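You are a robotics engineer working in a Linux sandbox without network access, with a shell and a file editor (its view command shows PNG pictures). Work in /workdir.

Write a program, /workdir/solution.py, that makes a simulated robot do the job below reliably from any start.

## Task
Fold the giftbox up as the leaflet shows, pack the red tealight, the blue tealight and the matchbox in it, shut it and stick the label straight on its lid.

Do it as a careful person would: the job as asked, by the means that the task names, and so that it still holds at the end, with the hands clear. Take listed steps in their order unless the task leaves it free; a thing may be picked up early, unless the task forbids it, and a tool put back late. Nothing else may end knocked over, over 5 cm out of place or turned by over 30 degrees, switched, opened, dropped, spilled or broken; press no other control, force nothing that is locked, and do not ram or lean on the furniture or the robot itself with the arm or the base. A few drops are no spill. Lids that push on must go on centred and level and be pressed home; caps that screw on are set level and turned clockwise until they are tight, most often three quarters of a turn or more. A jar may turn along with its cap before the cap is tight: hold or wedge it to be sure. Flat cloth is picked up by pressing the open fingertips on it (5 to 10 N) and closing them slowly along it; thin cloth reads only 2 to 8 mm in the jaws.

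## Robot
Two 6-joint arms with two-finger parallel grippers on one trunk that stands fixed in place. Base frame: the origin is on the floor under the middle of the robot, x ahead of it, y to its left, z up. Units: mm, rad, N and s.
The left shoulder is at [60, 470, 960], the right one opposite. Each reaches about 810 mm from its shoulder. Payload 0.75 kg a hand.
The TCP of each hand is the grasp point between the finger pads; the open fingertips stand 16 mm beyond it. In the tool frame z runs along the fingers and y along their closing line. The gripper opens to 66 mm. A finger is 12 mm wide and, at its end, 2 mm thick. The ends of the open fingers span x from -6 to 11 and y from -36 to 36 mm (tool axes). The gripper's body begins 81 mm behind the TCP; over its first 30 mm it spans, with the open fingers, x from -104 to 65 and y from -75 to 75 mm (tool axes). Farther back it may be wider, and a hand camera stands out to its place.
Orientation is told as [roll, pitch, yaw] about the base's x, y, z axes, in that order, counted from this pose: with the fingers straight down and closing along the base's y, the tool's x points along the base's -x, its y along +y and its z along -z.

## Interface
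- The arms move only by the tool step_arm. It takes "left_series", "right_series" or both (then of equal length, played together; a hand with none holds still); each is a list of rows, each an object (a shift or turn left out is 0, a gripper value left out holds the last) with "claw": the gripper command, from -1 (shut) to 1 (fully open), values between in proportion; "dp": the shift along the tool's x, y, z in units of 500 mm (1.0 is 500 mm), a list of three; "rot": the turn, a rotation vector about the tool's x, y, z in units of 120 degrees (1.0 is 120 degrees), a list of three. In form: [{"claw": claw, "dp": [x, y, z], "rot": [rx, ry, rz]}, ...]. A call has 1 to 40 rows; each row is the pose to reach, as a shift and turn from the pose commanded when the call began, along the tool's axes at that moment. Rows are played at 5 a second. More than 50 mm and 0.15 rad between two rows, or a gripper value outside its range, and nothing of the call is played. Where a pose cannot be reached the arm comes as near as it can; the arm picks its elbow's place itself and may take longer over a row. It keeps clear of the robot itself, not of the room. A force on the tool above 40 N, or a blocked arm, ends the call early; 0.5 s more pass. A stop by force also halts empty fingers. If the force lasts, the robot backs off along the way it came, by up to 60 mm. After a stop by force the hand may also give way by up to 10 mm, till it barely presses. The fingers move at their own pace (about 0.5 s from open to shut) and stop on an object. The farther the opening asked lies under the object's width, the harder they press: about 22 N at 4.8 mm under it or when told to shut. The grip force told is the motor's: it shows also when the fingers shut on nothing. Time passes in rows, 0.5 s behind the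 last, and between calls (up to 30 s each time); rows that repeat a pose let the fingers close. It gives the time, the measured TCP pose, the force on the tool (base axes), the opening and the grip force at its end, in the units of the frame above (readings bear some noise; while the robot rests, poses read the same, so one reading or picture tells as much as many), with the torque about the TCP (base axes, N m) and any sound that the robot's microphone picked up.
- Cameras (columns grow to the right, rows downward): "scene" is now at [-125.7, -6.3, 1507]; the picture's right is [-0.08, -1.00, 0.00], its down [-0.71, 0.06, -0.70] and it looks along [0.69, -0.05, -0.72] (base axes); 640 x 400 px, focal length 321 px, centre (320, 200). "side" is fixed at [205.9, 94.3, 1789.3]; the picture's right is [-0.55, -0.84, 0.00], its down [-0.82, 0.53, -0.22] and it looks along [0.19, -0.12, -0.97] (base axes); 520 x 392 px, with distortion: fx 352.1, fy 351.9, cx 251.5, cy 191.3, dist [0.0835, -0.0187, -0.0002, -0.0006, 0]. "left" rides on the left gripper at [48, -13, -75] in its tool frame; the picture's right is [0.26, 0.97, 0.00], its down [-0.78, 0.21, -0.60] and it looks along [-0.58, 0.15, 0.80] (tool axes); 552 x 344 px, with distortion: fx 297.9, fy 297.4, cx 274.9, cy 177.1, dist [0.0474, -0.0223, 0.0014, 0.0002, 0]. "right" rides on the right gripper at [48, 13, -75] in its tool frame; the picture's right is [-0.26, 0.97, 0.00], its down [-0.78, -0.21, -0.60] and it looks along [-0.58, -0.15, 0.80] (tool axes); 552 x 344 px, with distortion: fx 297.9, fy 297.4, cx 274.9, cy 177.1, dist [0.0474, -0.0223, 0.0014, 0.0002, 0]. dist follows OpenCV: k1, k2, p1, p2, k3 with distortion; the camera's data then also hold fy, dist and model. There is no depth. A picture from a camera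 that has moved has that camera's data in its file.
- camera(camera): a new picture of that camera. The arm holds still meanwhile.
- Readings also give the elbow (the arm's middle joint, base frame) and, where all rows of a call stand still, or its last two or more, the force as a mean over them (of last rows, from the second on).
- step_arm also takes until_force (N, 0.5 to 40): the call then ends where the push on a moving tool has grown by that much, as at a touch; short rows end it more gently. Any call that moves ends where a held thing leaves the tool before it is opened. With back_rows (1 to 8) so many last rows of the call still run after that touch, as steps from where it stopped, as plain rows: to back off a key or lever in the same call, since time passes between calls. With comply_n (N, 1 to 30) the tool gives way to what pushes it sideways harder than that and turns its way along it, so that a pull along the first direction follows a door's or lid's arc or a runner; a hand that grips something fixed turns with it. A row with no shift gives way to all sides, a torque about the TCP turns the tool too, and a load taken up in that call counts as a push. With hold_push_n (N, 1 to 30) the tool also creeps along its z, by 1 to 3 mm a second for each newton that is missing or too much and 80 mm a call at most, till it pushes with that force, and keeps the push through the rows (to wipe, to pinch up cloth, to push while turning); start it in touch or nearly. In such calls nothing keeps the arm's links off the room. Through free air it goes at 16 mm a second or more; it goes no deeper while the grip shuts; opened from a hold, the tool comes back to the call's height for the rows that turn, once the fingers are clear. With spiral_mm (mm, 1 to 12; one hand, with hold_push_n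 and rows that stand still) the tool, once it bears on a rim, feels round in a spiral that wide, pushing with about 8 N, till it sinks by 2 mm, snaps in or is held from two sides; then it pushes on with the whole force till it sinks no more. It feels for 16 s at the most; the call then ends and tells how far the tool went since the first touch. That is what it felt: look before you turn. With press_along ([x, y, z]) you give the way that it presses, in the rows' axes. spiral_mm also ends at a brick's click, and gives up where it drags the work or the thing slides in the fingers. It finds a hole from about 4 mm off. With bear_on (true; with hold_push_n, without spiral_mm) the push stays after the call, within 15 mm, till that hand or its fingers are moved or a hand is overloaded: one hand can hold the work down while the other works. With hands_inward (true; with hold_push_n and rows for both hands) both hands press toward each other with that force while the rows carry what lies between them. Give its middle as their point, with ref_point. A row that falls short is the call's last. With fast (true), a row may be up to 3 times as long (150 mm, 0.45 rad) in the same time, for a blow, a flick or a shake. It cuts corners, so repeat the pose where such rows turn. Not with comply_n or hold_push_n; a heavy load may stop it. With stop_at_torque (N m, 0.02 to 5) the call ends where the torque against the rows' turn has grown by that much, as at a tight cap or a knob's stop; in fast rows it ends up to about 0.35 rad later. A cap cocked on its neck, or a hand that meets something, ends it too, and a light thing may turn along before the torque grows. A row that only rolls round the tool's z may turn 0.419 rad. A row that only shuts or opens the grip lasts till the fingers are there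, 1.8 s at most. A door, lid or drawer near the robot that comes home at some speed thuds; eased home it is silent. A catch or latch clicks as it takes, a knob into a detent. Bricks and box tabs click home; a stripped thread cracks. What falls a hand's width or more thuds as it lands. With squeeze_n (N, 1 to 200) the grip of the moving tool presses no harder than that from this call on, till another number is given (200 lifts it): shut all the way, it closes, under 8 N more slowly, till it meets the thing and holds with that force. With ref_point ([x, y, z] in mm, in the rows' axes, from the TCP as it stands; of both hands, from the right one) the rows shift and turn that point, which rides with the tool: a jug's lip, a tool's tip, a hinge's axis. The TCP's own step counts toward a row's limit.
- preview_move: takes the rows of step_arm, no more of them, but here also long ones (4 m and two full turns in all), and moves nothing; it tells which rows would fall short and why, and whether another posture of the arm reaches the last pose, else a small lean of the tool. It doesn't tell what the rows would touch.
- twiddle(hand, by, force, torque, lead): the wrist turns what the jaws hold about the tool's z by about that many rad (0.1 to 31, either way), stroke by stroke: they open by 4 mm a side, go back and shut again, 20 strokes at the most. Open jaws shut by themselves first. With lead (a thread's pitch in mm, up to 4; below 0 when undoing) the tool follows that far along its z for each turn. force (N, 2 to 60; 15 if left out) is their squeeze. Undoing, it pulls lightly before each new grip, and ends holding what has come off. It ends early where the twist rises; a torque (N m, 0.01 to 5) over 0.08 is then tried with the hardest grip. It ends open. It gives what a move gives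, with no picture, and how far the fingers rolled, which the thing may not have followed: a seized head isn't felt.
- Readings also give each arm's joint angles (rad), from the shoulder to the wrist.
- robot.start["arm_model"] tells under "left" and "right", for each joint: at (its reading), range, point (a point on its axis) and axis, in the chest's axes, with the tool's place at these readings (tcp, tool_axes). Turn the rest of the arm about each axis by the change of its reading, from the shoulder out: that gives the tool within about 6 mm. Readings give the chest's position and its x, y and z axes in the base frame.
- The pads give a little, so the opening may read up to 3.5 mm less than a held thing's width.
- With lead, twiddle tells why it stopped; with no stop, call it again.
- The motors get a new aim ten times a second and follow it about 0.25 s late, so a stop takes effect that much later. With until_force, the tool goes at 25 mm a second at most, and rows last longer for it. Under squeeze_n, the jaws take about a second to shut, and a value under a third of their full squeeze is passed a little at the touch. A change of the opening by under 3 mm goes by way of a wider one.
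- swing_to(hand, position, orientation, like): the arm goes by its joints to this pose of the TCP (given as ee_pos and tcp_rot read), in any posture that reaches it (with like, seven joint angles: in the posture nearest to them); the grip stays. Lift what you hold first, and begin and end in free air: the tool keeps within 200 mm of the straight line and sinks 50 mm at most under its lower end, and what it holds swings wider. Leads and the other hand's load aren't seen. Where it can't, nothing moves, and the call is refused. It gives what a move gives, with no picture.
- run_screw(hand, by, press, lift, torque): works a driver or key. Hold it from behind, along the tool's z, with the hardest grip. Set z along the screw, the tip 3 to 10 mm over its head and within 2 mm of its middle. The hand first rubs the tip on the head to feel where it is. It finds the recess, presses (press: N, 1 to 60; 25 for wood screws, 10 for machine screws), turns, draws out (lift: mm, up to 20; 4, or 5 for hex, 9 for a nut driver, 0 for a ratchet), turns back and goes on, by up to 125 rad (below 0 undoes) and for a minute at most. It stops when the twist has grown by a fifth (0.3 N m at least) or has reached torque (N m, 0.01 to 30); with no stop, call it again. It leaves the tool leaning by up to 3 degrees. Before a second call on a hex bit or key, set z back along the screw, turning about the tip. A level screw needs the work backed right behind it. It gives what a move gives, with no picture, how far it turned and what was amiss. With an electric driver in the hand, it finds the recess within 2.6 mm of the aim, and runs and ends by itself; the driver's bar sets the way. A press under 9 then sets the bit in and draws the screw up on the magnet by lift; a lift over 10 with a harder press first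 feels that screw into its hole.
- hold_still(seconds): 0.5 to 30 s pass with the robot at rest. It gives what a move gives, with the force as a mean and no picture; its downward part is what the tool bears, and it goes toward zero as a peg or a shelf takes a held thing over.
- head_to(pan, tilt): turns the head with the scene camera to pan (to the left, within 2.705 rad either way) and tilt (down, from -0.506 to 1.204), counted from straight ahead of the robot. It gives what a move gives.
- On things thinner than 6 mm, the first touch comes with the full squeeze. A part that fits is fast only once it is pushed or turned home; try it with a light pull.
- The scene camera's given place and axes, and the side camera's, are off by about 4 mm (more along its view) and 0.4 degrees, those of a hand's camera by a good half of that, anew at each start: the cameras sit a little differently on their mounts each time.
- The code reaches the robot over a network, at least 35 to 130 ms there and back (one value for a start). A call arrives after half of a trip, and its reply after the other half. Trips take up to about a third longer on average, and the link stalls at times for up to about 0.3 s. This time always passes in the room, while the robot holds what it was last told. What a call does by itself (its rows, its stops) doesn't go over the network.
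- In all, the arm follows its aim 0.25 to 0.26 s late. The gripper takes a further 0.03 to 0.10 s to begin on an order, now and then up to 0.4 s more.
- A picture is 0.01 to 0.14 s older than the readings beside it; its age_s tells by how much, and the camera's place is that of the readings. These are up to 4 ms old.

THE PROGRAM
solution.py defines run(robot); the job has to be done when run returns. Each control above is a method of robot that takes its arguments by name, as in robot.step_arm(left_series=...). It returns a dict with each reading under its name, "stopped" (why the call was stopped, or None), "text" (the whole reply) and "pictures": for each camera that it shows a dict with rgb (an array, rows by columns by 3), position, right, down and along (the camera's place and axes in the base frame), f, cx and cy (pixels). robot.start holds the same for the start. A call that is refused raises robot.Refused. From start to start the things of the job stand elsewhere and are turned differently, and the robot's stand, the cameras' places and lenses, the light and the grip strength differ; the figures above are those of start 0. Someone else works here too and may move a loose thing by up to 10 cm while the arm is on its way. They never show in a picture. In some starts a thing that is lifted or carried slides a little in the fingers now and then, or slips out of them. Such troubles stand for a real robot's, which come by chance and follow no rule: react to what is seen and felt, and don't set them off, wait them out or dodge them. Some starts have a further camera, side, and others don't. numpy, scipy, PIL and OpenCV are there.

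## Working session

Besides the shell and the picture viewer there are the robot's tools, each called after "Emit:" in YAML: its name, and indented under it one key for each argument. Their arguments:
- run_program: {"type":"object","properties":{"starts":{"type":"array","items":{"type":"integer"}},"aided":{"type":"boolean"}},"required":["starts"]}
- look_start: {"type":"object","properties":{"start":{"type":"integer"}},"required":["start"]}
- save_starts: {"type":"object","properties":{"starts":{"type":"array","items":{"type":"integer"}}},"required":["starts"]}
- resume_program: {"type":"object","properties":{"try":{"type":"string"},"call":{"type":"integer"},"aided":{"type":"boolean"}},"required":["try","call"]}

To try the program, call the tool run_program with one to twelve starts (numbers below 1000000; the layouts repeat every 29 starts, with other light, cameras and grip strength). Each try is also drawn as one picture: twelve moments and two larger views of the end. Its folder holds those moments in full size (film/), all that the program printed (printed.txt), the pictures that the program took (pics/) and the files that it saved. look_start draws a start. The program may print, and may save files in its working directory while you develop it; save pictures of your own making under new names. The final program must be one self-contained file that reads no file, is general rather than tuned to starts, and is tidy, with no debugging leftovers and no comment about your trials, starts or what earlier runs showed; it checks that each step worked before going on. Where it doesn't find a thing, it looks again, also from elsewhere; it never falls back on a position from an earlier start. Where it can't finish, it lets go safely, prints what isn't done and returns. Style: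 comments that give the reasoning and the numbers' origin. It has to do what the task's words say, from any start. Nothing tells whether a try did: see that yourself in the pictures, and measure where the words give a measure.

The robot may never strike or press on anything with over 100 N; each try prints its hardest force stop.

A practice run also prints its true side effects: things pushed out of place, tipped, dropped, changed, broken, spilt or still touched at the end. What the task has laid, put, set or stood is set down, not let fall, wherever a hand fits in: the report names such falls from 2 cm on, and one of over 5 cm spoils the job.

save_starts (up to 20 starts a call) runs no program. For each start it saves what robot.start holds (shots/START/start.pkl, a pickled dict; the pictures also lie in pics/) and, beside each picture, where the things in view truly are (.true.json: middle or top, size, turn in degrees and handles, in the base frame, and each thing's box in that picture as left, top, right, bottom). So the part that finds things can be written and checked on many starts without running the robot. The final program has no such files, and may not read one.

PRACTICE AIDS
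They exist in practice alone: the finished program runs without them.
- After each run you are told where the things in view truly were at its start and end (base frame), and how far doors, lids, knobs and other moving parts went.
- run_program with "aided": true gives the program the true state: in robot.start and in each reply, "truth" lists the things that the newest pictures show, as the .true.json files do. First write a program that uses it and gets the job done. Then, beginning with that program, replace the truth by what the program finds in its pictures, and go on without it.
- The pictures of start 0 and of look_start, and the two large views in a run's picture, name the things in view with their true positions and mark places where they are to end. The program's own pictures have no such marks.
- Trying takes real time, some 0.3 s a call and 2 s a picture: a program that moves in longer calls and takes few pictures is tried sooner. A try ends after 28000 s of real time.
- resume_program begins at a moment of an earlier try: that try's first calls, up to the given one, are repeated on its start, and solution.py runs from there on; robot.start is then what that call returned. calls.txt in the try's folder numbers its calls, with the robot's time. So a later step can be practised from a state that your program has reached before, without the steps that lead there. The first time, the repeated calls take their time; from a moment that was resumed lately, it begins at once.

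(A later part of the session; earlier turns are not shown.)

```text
156 MISHAP turn_blank out of reach t306 |

start 203: the program ran to its end; ended at 355 s after 177 calls; force stops 0; side effects: none; picture: runs/101_start203/film.png
truly, at the start (base frame, mm): giftbox middle [510.0, -13.0, 749.0], turned 98.0 degrees; red tealight middle [577.0, 289.0, 759.0], turned -107.0 degrees; giftbox inside top [506.0, -14.0, 750.0], turned 98.0 degrees; blue tealight middle [284.0, 236.0, 759.0], turned 162.0 degrees; matchbox middle [451.0, 372.0, 756.0], turned -134.0 degrees; label middle [443.0, -305.0, 823.0], turned -90.0 degrees; giftbox tuck flap middle [309.0, -41.0, 749.0], turned to -0.0 degrees (shut 90.0, open 0.0); giftbox lid middle [373.0, -32.0, 749.0], turned to -0.0 degrees (shut 90.0, open 0.0); giftbox right lid wing middle [355.0, 91.0, 749.0], turned to 0.0 degrees (shut 90.0, open 0.0); giftbox right back ear middle [425.0, 109.0, 749.0], turned to 0.0 degrees (shut 90.0, open 0.0); giftbox right inner wall middle [484.0, 176.0, 749.0], turned to -0.0 degrees (shut 90.0, open 0.0); giftbox right wall top middle [487.0, 151.0, 749.0], turned to -0.0 degrees (shut 90.0, open 0.0); giftbox left lid wing middle [389.0, -155.0, 749.0], turned to 0.0 degrees (shut 90.0, open 0.0); giftbox right outer wall middle [491.0, 125.0, 749.0], turned to 0.0 degrees (shut 90.0, open 0.0); giftbox back wall middle [441.0, -23.0, 749.0], turned to -0.0 degrees (shut 90.0, open 0.0); green project board middle [454.0, 0.0, 744.0], turned -90.0 degrees
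truly, at the end (base frame, mm): giftbox middle [384.0, -42.0, 749.0], turned 167.0 degrees; red tealight middle [582.0, 320.0, 759.0], turned -107.0 degrees; giftbox inside top [383.0, -46.0, 750.0], turned 167.0 degrees; blue tealight middle [329.0, 427.0, 751.0], turned 164.0 degrees; matchbox middle [451.0, 372.0, 756.0], turned -134.0 degrees; label middle [443.0, -305.0, 823.0], turned -90.0 degrees; label feeder middle [495.0, -305.0, 785.0], turned -90.0 degrees; giftbox tuck flap middle [339.0, -241.0, 749.0], turned to -0.0 degrees (shut 90.0, open 0.0); giftbox lid middle [354.0, -177.0, 749.0], turned to 0.0 degrees (shut 90.0, open 0.0); giftbox left lid wing middle [475.0, -206.0, 749.0], turned to 0.1 degrees (shut 90.0, open 0.0)
truly, parts that move: giftbox tuck flap turns from 90 (shut) to 0 (open) degrees: -0 at the start, -0 to -0 on the way, -0 at the end; giftbox lid turns from 90 (shut) to 0 (open) degrees: -0 at the start, -0 to 0.1 on the way, 0 at the end; giftbox right lid wing turns from 90 (shut) to 0 (open) degrees: 0 at the start, -3.6 to 0.1 on the way, -1.5 at the end; giftbox right back ear turns from 90 (shut) to 0 (open) degrees: 0 at the start, 0 to 0.1 on the way, 0.1 at the end; giftbox right inner wall turns from 90 (shut) to 0 (open) degrees: -0 at the start, -1.5 to 0.1 on the way, -1 at the end; giftbox right wall top turns from 90 (shut) to 0 (open) degrees: -0 at the start, -1.4 to -0 on the way, -1 at the end; giftbox left lid wing turns from 90 (shut) to 0 (open) degrees: 0 at the start, 0 to 0.1 on the way, 0.1 at the end; giftbox right outer wall turns from 90 (shut) to 0 (open) degrees: 0 at the start, -0.8 to 0.5 on the way, 0.2 at the end
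/workdir/runs/101_start203 {'pin': 4, 'push': 2, 'shift': 0, 'down': 2}
yaw 97 [451.1 -14.6]
yaw 159 [402.2 -74.9]
116 MISHAP turn_blank out of reach t210 | box off [26.1 24.   8. ] t0
yaw 167 [374.9 -98.5]
yaw 167 [374.7 -98.8]
148 MISHAP turn_blank out of reach t288 | 
yaw 167 [374.3 -98.8]

start 232: the program ran to its end; ended at 308 s after 157 calls; force stops 0; side effects: none; picture: runs/101_start232/film.png
truly, at the start (base frame, mm): giftbox middle [510.0, -13.0, 749.0], turned 98.0 degrees; red tealight middle [577.0, 289.0, 759.0], turned -107.0 degrees; giftbox inside top [506.0, -14.0, 750.0], turned 98.0 degrees; blue tealight middle [284.0, 236.0, 759.0], turned 162.0 degrees; matchbox middle [451.0, 372.0, 756.0], turned -134.0 degrees; label middle [443.0, -305.0, 823.0], turned -90.0 degrees; giftbox lid middle [373.0, -32.0, 749.0], turned to -0.0 degrees (shut 90.0, open 0.0); giftbox tuck flap middle [309.0, -41.0, 749.0], turned to -0.0 degrees (shut 90.0, open 0.0); giftbox back wall middle [441.0, -23.0, 749.0], turned to -0.0 degrees (shut 90.0, open 0.0); giftbox left lid wing middle [389.0, -155.0, 749.0], turned to 0.0 degrees (shut 90.0, open 0.0); green project board middle [454.0, 0.0, 744.0], turned -90.0 degrees; giftbox right lid wing middle [355.0, 91.0, 749.0], turned to 0.0 degrees (shut 90.0, open 0.0); giftbox left back ear middle [461.0, -154.0, 749.0], turned to 0.0 degrees (shut 90.0, open 0.0); giftbox right back ear middle [425.0, 109.0, 749.0], turned to 0.0 degrees (shut 90.0, open 0.0); giftbox left outer wall middle [529.0, -151.0, 749.0], turned to 0.0 degrees (shut 90.0, open 0.0); giftbox right inner wall middle [484.0, 176.0, 749.0], turned to -0.0 degrees (shut 90.0, open 0.0)
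truly, at the end (base frame, mm): giftbox middle [421.0, 36.0, 749.0], turned -139.0 degrees; red tealight middle [577.0, 320.0, 759.0], turned -106.0 degrees; giftbox inside top [424.0, 33.0, 750.0], turned -139.0 degrees; blue tealight middle [346.0, 416.0, 755.0], turned 163.0 degrees; matchbox middle [451.0, 372.0, 756.0], turned -134.0 degrees; label middle [443.0, -305.0, 823.0], turned -90.0 degrees; label feeder middle [495.0, -305.0, 785.0], turned -90.0 degrees; giftbox left front ear middle [476.0, 174.0, 749.0], turned to 0.0 degrees (shut 90.0, open 0.0)
truly, parts that move: giftbox lid turns from 90 (shut) to 0 (open) degrees: -0 at the start, -0 to 0.2 on the way, 0.2 at the end; giftbox tuck flap turns from 90 (shut) to 0 (open) degrees: -0 at the start, -0 to -0 on the way, 0 at the end; giftbox back wall turns from 90 (shut) to 0 (open) degrees: -0 at the start, -0 to 1.8 on the way, 0 at the end; giftbox left lid wing turns from 90 (shut) to 0 (open) degrees: 0 at the start, 0 to 0.2 on the way, 0.2 at the end; giftbox right lid wing turns from 90 (shut) to 0 (open) degrees: 0 at the start, -0.1 to 0.8 on the way, 0 at the end; giftbox left back ear turns from 90 (shut) to 0 (open) degrees: 0 at the start, 0 to 0.3 on the way, 0.3 at the end; giftbox right back ear turns from 90 (shut) to 0 (open) degrees: 0 at the start, 0 to 0.5 on the way, 0.5 at the end; giftbox left outer wall turns from 90 (shut) to 0 (open) degrees: 0 at the start, 0 to 8.5 on the way, 0.1 at the end
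/workdir/runs/101_start232 {'pin': 11, 'push': 2, 'shift': 25, 'down': 3}
yaw 98 [439.5 -14.1]
yaw 173 [440.5  -7.5]
yaw 222 [460.   -5.7]
130 MISHAP turn_blank out of reach t250 | Lout 0
yaw 222 [459.9  -5.8]
139 MISHAP turn_blank out of reach t272 | 
yaw 222 [460.1  -5.7]
151 MISHAP turn_blank out of reach t296 |

start 261: the program ran to its end; ended at 310 s after 166 calls; force stops 1, the hardest at 40 N; side effects: none; picture: runs/101_start261/film.png
truly, at the start (base frame, mm): giftbox middle [510.0, -13.0, 749.0], turned 98.0 degrees; red tealight middle [577.0, 289.0, 759.0], turned -107.0 degrees; giftbox inside top [506.0, -13.0, 750.0], turned 98.0 degrees; blue tealight middle [284.0, 236.0, 759.0], turned 162.0 degrees; matchbox middle [451.0, 372.0, 756.0], turned -134.0 degrees; label middle [443.0, -305.0, 823.0], turned -90.0 degrees; giftbox right inner wall middle [484.0, 176.0, 749.0], turned to -0.0 degrees (shut 90.0, open 0.0); giftbox right wall top middle [487.0, 151.0, 749.0], turned to -0.0 degrees (shut 90.0, open 0.0); giftbox tuck flap middle [309.0, -41.0, 749.0], turned to -0.0 degrees (shut 90.0, open 0.0); giftbox right back ear middle [425.0, 109.0, 749.0], turned to 0.0 degrees (shut 90.0, open 0.0); giftbox right outer wall middle [491.0, 125.0, 749.0], turned to 0.0 degrees (shut 90.0, open 0.0); giftbox right lid wing middle [355.0, 91.0, 749.0], turned to 0.0 degrees (shut 90.0, open 0.0); giftbox lid middle [373.0, -32.0, 749.0], turned to -0.0 degrees (shut 90.0, open 0.0); giftbox left lid wing middle [389.0, -155.0, 749.0], turned to 0.0 degrees (shut 90.0, open 0.0); giftbox right front ear middle [559.0, 128.0, 749.0], turned to -0.0 degrees (shut 90.0, open 0.0); giftbox back wall middle [441.0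, -22.0, 749.0], turned to -0.0 degrees (shut 90.0, open 0.0)
truly, at the end (base frame, mm): giftbox middle [419.0, 33.0, 749.0], turned -139.0 degrees; red tealight middle [574.0, 329.0, 759.0], turned -107.0 degrees; giftbox inside top [421.0, 30.0, 750.0], turned -139.0 degrees; blue tealight middle [335.0, 423.0, 751.0], turned 162.0 degrees; matchbox middle [451.0, 372.0, 756.0], turned -134.0 degrees; label middle [443.0, -305.0, 823.0], turned -90.0 degrees; label feeder middle [495.0, -305.0, 785.0], turned -90.0 degrees; giftbox right lid wing middle [418.0, -154.0, 749.0], turned to 0.4 degrees (shut 90.0, open 0.0)
truly, parts that move: giftbox right inner wall turns from 90 (shut) to 0 (open) degrees: -0 at the start, -0 to 0.3 on the way, 0.3 at the end; giftbox right wall top turns from 90 (shut) to 0 (open) degrees: -0 at the start, -0.1 to 0.5 on the way, 0.5 at the end; giftbox tuck flap turns from 90 (shut) to 0 (open) degrees: -0 at the start, -0 to -0 on the way, -0 at the end; giftbox right back ear turns from 90 (shut) to 0 (open) degrees: 0 at the start, 0 to 0.5 on the way, 0.5 at the end; giftbox right outer wall turns from 90 (shut) to 0 (open) degrees: 0 at the start, 0 to 0.5 on the way, 0 at the end; giftbox right lid wing turns from 90 (shut) to 0 (open) degrees: 0 at the start, 0 to 0.7 on the way, 0.4 at the end; giftbox lid turns from 90 (shut) to 0 (open) degrees: -0 at the start, -0 to 0.1 on the way, 0.1 at the end; giftbox left lid wing turns from 90 (shut) to 0 (open) degrees: 0 at the start, 0 to 0.2 on the way, 0.2 at the end
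/workdir/runs/101_start261 {'pin': 11, 'push': 5, 'shift': 25, 'down': 3}
yaw 98 [445.4 -19.8]
102 MISHAP turn_blank stopped in row 10 (left hand): the force on the tool passed its limit at 40 N (the readings are from after the stop); the comman
yaw 169 [443.4 -18.3]
yaw 221 [463.6 -14.6]
138 MISHAP turn_blank out of reach t252 | Lout 0
yaw 221 [463.6 -14.7]
149 MISHAP turn_blank out of reach t275 | 
yaw 221 [463.5 -14.8]
160 MISHAP turn_blank out of reach t298 |

start 290: the program ran to its end; ended at 360 s after 189 calls; force stops 1, the hardest at 45 N; side effects: none; picture: runs/101_start290/film.png
truly, at the start (base frame, mm): giftbox middle [510.0, -13.0, 749.0], turned 98.0 degrees; red tealight middle [577.0, 289.0, 759.0], turned -107.0 degrees; giftbox inside top [506.0, -13.0, 750.0], turned 98.0 degrees; blue tealight middle [284.0, 236.0, 759.0], turned 162.0 degrees; matchbox middle [451.0, 372.0, 756.0], turned -134.0 degrees; label middle [443.0, -305.0, 823.0], turned -90.0 degrees; giftbox tuck flap middle [309.0, -41.0, 749.0], turned to -0.0 degrees (shut 90.0, open 0.0); giftbox lid middle [373.0, -32.0, 749.0], turned to -0.0 degrees (shut 90.0, open 0.0); giftbox right lid wing middle [355.0, 91.0, 749.0], turned to 0.0 degrees (shut 90.0, open 0.0); giftbox left lid wing middle [389.0, -155.0, 749.0], turned to 0.0 degrees (shut 90.0, open 0.0); giftbox right back ear middle [425.0, 109.0, 749.0], turned to 0.0 degrees (shut 90.0, open 0.0); giftbox back wall middle [441.0, -22.0, 749.0], turned to -0.0 degrees (shut 90.0, open 0.0); giftbox right inner wall middle [484.0, 176.0, 749.0], turned to -0.0 degrees (shut 90.0, open 0.0); giftbox right wall top middle [487.0, 151.0, 749.0], turned to -0.0 degrees (shut 90.0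, open 0.0); giftbox left back ear middle [461.0, -154.0, 749.0], turned to 0.0 degrees (shut 90.0, open 0.0); giftbox right outer wall middle [491.0, 125.0, 749.0], turned to 0.0 degrees (shut 90.0, open 0.0)
truly, at the end (base frame, mm): giftbox middle [415.0, -18.0, 749.0], turned -137.0 degrees; red tealight middle [578.0, 321.0, 759.0], turned -107.0 degrees; giftbox inside top [418.0, -21.0, 750.0], turned -137.0 degrees; blue tealight middle [333.0, 428.0, 751.0], turned 161.0 degrees; matchbox middle [451.0, 372.0, 756.0], turned -134.0 degrees; label middle [445.0, -306.0, 823.0], turned -90.0 degrees; label feeder middle [497.0, -306.0, 785.0], turned -90.0 degrees; giftbox right lid wing middle [417.0, -205.0, 749.0], turned to 0.1 degrees (shut 90.0, open 0.0); giftbox right back ear middle [363.0, -158.0, 749.0], turned to 0.7 degrees (shut 90.0, open 0.0)
truly, parts that move: giftbox tuck flap turns from 90 (shut) to 0 (open) degrees: -0 at the start, -0.2 to -0 on the way, -0.2 at the end; giftbox lid turns from 90 (shut) to 0 (open) degrees: -0 at the start, -0 to 0.1 on the way, 0.1 at the end; giftbox right lid wing turns from 90 (shut) to 0 (open) degrees: 0 at the start, -0.2 to 1.4 on the way, 0.1 at the end; giftbox left lid wing turns from 90 (shut) to 0 (open) degrees: 0 at the start, 0 to 0.3 on the way, 0.3 at the end; giftbox right back ear turns from 90 (shut) to 0 (open) degrees: 0 at the start, 0 to 0.7 on the way, 0.7 at the end; giftbox back wall turns from 90 (shut) to 0 (open) degrees: -0 at the start, -0 to 0.1 on the way, 0 at the end; giftbox right inner wall turns from 90 (shut) to 0 (open) degrees: -0 at the start, -0.2 to 0.1 on the way, -0.2 at the end; giftbox right wall top turns from 90 (shut) to 0 (open) degrees: -0 at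 the start, -0.6 to -0 on the way, -0.3 at the end
/workdir/runs/101_start290 {'pin': 11, 'push': 5, 'shift': 0, 'down': 3}
yaw 98 [449.6 -21. ]
105 MISHAP turn_blank stopped in row 10 (left hand): the force on the tool passed its limit at 45 N (the readings are from after the stop); the comman
yaw 155 [430.2 -64.9]
yaw 177 [422.8 -81.5]
yaw 207 [447.6 -69.1]
yaw 223 [463.8 -66. ]
183 MISHAP turn_blank out of reach t349 |

start 319: the program ran to its end; ended at 323 s after 155 calls; force stops 0; side effects: none; picture: runs/101_start319/film.png
truly, at the start (base frame, mm): giftbox middle [510.0, -13.0, 749.0], turned 98.0 degrees; red tealight middle [577.0, 289.0, 759.0], turned -107.0 degrees; giftbox inside top [506.0, -14.0, 750.0], turned 98.0 degrees; blue tealight middle [284.0, 236.0, 759.0], turned 162.0 degrees; matchbox middle [451.0, 372.0, 756.0], turned -134.0 degrees; label middle [443.0, -305.0, 823.0], turned -90.0 degrees; giftbox tuck flap middle [309.0, -41.0, 749.0], turned to -0.0 degrees (shut 90.0, open 0.0); giftbox lid middle [373.0, -32.0, 749.0], turned to -0.0 degrees (shut 90.0, open 0.0); giftbox left lid wing middle [389.0, -155.0, 749.0], turned to 0.0 degrees (shut 90.0, open 0.0); giftbox back wall middle [441.0, -23.0, 749.0], turned to -0.0 degrees (shut 90.0, open 0.0); giftbox right lid wing middle [355.0, 91.0, 749.0], turned to 0.0 degrees (shut 90.0, open 0.0); green project board middle [454.0, 0.0, 744.0], turned -90.0 degrees; giftbox right back ear middle [425.0, 109.0, 749.0], turned to 0.0 degrees (shut 90.0, open 0.0); giftbox left back ear middle [461.0, -154.0, 749.0], turned to 0.0 degrees (shut 90.0, open 0.0); giftbox right inner wall middle [484.0, 176.0, 749.0], turned to -0.0 degrees (shut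 90.0, open 0.0); giftbox right wall top middle [487.0, 151.0, 749.0], turned to -0.0 degrees (shut 90.0, open 0.0)
truly, at the end (base frame, mm): giftbox middle [426.0, 28.0, 749.0], turned -143.0 degrees; red tealight middle [526.0, 321.0, 759.0], turned -106.0 degrees; giftbox inside top [429.0, 24.0, 750.0], turned -143.0 degrees; blue tealight middle [349.0, 421.0, 751.0], turned 165.0 degrees; matchbox middle [451.0, 372.0, 756.0], turned -134.0 degrees; label middle [443.0, -305.0, 823.0], turned -90.0 degrees; label feeder middle [495.0, -305.0, 785.0], turned -90.0 degrees; giftbox right lid wing middle [410.0, -159.0, 749.0], turned to 0.2 degrees (shut 90.0, open 0.0)
truly, parts that move: giftbox tuck flap turns from 90 (shut) to 0 (open) degrees: -0 at the start, -0 to -0 on the way, -0 at the end; giftbox lid turns from 90 (shut) to 0 (open) degrees: -0 at the start, -0.1 to 0.1 on the way, 0.1 at the end; giftbox left lid wing turns from 90 (shut) to 0 (open) degrees: 0 at the start, 0 to 0.1 on the way, 0.1 at the end; giftbox back wall turns from 90 (shut) to 0 (open) degrees: -0 at the start, -0 to 1.4 on the way, 0 at the end; giftbox right lid wing turns from 90 (shut) to 0 (open) degrees: 0 at the start, 0 to 0.6 on the way, 0.2 at the end; giftbox right back ear turns from 90 (shut) to 0 (open) degrees: 0 at the start, 0 to 0.5 on the way, 0.5 at the end; giftbox left back ear turns from 90 (shut) to 0 (open) degrees: 0 at the start, 0 to 0.1 on the way, 0.1 at the end; giftbox right inner wall turns from 90 (shut) to 0 (open) degrees: -0 at the start, -0 to 0.5 on the way, 0.5 at the end
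/workdir/runs/101_start319 {'pin': 5, 'push': 3, 'shift': 25, 'down': 3}
yaw 98 [432.9 -16.4]
55 MISHAP set_aside the red tealight has moved t93 | 
yaw 170 [429.1 -19.2]
yaw 218 [455.1 -19.5]
130 MISHAP turn_blank out of reach t267 | Lout 0
yaw 217 [455.1 -19.7]
139 MISHAP turn_blank out of reach t289 | 
yaw 218 [455.2 -19.5]
149 MISHAP turn_blank out of reach t312 |
```

```bash
cd /workdir/runs; for r in 099_start28 099_start25 099_start8 099_start18 099_start24 099_start17 099_start23 099_start2 100_start{7,6,11,3,4,13,15,21,22,26,27}; do echo "$r: $(grep -E " (tuck held|ok fold_tuck|tuck bent|tuck in|let go|pressed t|ok shut)|glance" $r/log.txt | sed -n '/tuck held/,$p' | sed -E 's/^[0-9]+ //; s/ t[0-9]+ / /; s/F\[[^]]*\]//; s/box off.*//; s/[LR](wing|fear|bear|in|out|top) -?[0-9]+,? ?//g; s/ +/ /g; s/ok fold_tuck -?1/est/; s/ [lr] e/ /; s/tuck held[^|]*/held/; s/glance: \|/gl/' | tr '\n' ';' | cut -c1-420)"; done
```

```text
099_start28: held| ;held| ;est [69] [-1.3 0.6 -1. ] o66.0 | ;tuck bent [ 3.2 -4.3 1.6] o26.3 | ;tuck in [ 2.8 -1.5 1.2] o27.1 | ;let go [0.3 2.9 0.9] o52.5 | ;pressed [-1.7 -0.6 -2.2] o52.4 | ;tuck bent [ 0.9 -2.2 -3.1] o28.4 | ;tuck in [-0.5 0.7 -0.7] o25.4 | ;let go [-0.1 -2. -1.3] o52.1 | ;pressed [-0.5 -0.6 -2.2] o52.1 | ;ok shut -1 [89] [ 0. 0.2 -1.8] o66.0 | ;
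099_start25: held| ;est [65] [-0.8 0.5 -1.9] o65.7 | ;tuck bent [ 5.6 -7.1 1.4] o23.6 | ;tuck in [ 5.6 -5.5 1.8] o25.8 | ;let go [-1. 5.5 3.6] o52.3 | ;pressed [-1.9 2.5 -2. ] o52.4 | ;ok shut -1 [92] [0. 0.1 0.6] o65.9 | ;
099_start8: held| ;est [69] [ 0.5 -0.3 -1.6] o66.0 | ;tuck bent [ 5.3 -8.3 2.1] o26.2 | ;tuck in [ 4.5 -2.9 3.8] o28.5 | ;let go [-0.2 5.5 2.8] o52.1 | ;pressed [-1.6 2.8 -0.7] o52.4 | ;ok shut -1 [85] [ 0.4 -0.5 -1.3] o65.7 | ;
099_start18: held| ;held| ;est [63] [-0.1 -0.7 -0. ] o66.1 | ;glance: [-1.6 3.5 1. ] o61.8 | b 92, ;tuck bent [ 3.3 -4. 0.7] o22.8 | ;tuck in [ 2.3 -3. 0.1] o24.8 | ;let go [0.1 4.7 3.8] o51.6 | ;pressed [-2.7 0.2 -3.2] o51.5 | ;tuck bent [-1.7 -1.4 -2.6] o24.4 | ;tuck in [-1.8 0.3 -1.4] o25.9 | ;let go [-0.2 -1. -0.6] o51.5 | ;pressed [-0.8 0.6 -0.6] o51.5 | ;ok shut -1 [88] [ 0.4 0.4 -1.2] o65.5 | ;
099_start24: held| ;est [68] [-0.2 -0.4 -0.6] o66.1 | ;tuck bent [ 2.9 -5.8 0.2] o23.5 | lid 49, tuck 112;tuck in [ 2.1 -1.1 1.9] o26.7 | lid 73, tuck 116;let go [0.1 3.9 2.3] o52.1 | f 83, lid 75, tuck 97;pressed [-2. 0.3 -3. ] o52.6 | lid 91, tuck 88;ok shut -1 [91] [ 1.1 0.6 -0.6] o65.8 | ;
099_start17: held| tuck 122;est [69] [ 1. 2.1 -0.4] o66.2 | ;tuck bent [ 3.8 -7.8 1.8] o23.9 | ;tuck in [ 2.9 -4.8 2.5] o26.2 | ;let go [0.9 1.7 3.5] o51.9 | ;pressed [-1.7 -0.3 -2.3] o51.9 | ;ok shut -1 [93] [ 0.5 1.9 -0.2] o65.7 | ;
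099_start23: held| ;est [68] [-0.2 0.4 -2. ] o65.7 | ;glance: [-1.6 4.4 0.3] o62.0 | lid 42;tuck bent [ 3.1 -5. 1.4] o25.1 | lid 47, tuck 108;tuck in [ 2.7 -3.7 0.3] o26.1 | lid 75;let go [0. 5.2 2.8] o52.7 | f 84, tuck 98;pressed [-1.4 2.3 -3.3] o52.7 | lid 91, tuck 88;ok shut -1 [91] [-0. 1.5 -1.2] o65.8 | ;
099_start2: held| ;held| ;est [68] [-1.4 0.3 -2.5] o65.7 | ;tuck bent [ 3. -6.1 0.9] o24.3 | ;tuck in [ 3.1 -4.8 0.9] o25.3 | ;let go [0.2 4. 2.6] o51.8 | ;pressed [-1.5 0.9 -2. ] o51.6 | ;ok shut -1 [91] [-0. 0.2 -1.2] o65.6 | ;
100_start7: held| tuck 124;est [71] [-0.1 0.2 -1.1] o66.2 | ;glance: [0.2 2.6 3.2] o62.4 | ;tuck bent [ 5.1 -7.1 1.6] o25.9 | ;tuck in [ 3.3 -2.7 1.3] o25.9 | ;let go [0.7 3.3 1.6] o51.9 | ;pressed [-0.9 -0.4 -3.5] o52.2 | ;ok shut 86.70992968690653 [ 0.8 0.2 -1.3] o65.9 | ;
100_start6: held| lid 4, tuck 128;est [74] [-0.5 0.2 -1.7] o66.0 | ;glance: [0.9 4. 2.1] o62.0 | ;tuck bent [ 3.9 -2.2 2.5] o21.8 | ;tuck in [ 2.3 -1.5 0.9] o24.8 | ;let go [-0. 3.6 2. ] o52.3 | ;pressed [-2.2 -0.3 -0.9] o52.0 | ;ok shut 74.38317190155055 [ 1.3 0.3 -0.7] o65.7 | ;
100_start11: held| ;est [70] [-0. 0.2 -2.6] o65.9 | ;glance: [-0.8 2.8 2.4] o62.1 | ;tuck bent [ 5.3 -6. 3.5] o24.1 | ;tuck in [ 4.7 -3.7 1.6] o26.6 | ;let go [-0.7 3.7 2.7] o51.7 | ;pressed [-1.3 2.2 -1.9] o52.2 | ;ok shut 85.31568142126217 [-1.1 0.5 -2.5] o65.9 | ;
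100_start3: held| tuck 128;est [72] [-0.3 -0. -1.9] o65.7 | ;glance: [-1. 2.6 2.5] o62.3 | lid 42;tuck bent [ 2.6 -3.3 -0.2] o24.4 | lid 49, tuck 116;tuck in [ 2.9 -2.6 2. ] o26.7 | lid 75, tuck 110;let go [-0. 1.4 1.8] o52.3 | f 84, lid 77, tuck 97;pressed [-1. 0.2 -1.2] o52.0 | lid 91, tuck 88;ok shut 90.09242083325363 [ 0.5 -1.5 -0.7] o65.9 | ;
100_start4: held| tuck 127;est [74] [ 0.2 0.7 -1.5] o66.3 | ;glance: [0. 3.2 2. ] o62.2 | lid 42;tuck bent [ 4.5 -5.8 2.5] o22.9 | ;tuck in [ 3.1 -3.2 1.3] o26.3 | ;let go [-0.6 4.2 1.8] o52.0 | ;pressed [-0.3 0.7 -0.8] o51.5 | ;ok shut 87.1553090522109 [-0.2 -0.2 -1.7] o65.7 | ;
100_start13: held| ;est [73] [ 0. 0.9 -1.4] o65.8 | ;glance: [0.7 2.9 0.2] o61.8 | lid 43;tuck bent [ 2. -1.8 1.8] o21.7 | lid 47, tuck 120;tuck in [ 1.2 -1. 1.1] o28.9 | lid 73, tuck 111;let go [-1. 4.4 1.1] o51.3 | f 84, lid 76, tuck 97;pressed [-1.4 1.5 -2.3] o51.4 | lid 91, tuck 88;ok shut 78.70158702489215 [ 0.6 0.6 -0.6] o66.1 | ;
100_start15: held| lid 7, tuck 129;est [75] [ 0.3 -0.9 -2. ] o65.6 | ;glance: [1.3 1.9 1.4] o62.1 | ;tuck bent [ 3.4 -5.3 1.5] o24.3 | ;tuck in [ 3.6 -3.4 2. ] o29.2 | ;let go [0.3 3.3 2.2] o52.2 | ;pressed [-1. 0.4 -1.8] o52.0 | ;ok shut 77.86674484786403 [ 0.1 -0.2 -1.1] o65.9 | ;
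100_start21: held| lid 4, tuck 127;est [74] [-0.2 0.5 -1.9] o65.8 | ;glance: [0.4 2.2 2.2] o61.7 | lid 42;tuck bent [ 2.8 -4.3 1.1] o23.7 | lid 48, tuck 111;tuck in [ 2.7 -2.9 1.8] o26.4 | lid 74, tuck 108;let go [-0.5 3.4 2.6] o52.3 | ;pressed [-1.7 1.1 -2.6] o52.2 | ;ok shut 84.94509327089237 [-0.5 0.8 -0.9] o66.1 | ;
100_start22: held| lid 3, tuck 126;est [73] [ 0.3 -0.9 -1.9] o65.5 | ;glance: [-1.1 4.1 1.2] o61.9 | lid 40;tuck bent [ 3.5 -5.5 1.2] o22.5 | ;tuck in [ 2.9 -2.3 2. ] o28.3 | ;let go [-0.9 3.7 1.4] o52.2 | ;pressed [-2. 1.4 -1.7] o52.3 | ;ok shut 88.76476164813242 [ 0.5 -0.6 -1.4] o66.3 | ;
100_start26: held| lid 5, tuck 128;est [73] [-0.5 0.1 -1.3] o65.5 | ;glance: [-0.2 1.5 1.8] o62.1 | ;tuck bent [ 3.2 -3.6 1.7] o24.2 | ;tuck in [ 3.2 -2. 1.4] o26.6 | ;let go [-0.6 3.9 1. ] o52.3 | ;pressed [-1.6 0.8 -2. ] o52.8 | ;ok shut 80.71409891075388 [ 0. -0.3 -1.2] o66.1 | ;
100_start27: held| lid 5, tuck 126;est [72] [-0.4 0.4 -1.1] o65.6 | ;glance: [-0.8 3.5 2.3] o62.0 | lid 41;tuck bent [ 4.1 -6.5 1.4] o24.5 | lid 50, tuck 102;tuck in [ 3.9 -2.1 4. ] o29.5 | lid 72, tuck 104;let go [-0.9 5. 3.1] o51.7 | f 83, lid 76, tuck 97;pressed [-1.6 2.7 -1.5] o52.2 | lid 91, tuck 88;ok shut 92.73714661194607 [-0.7 -0.9 -1.4] o65.7 | ;
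```

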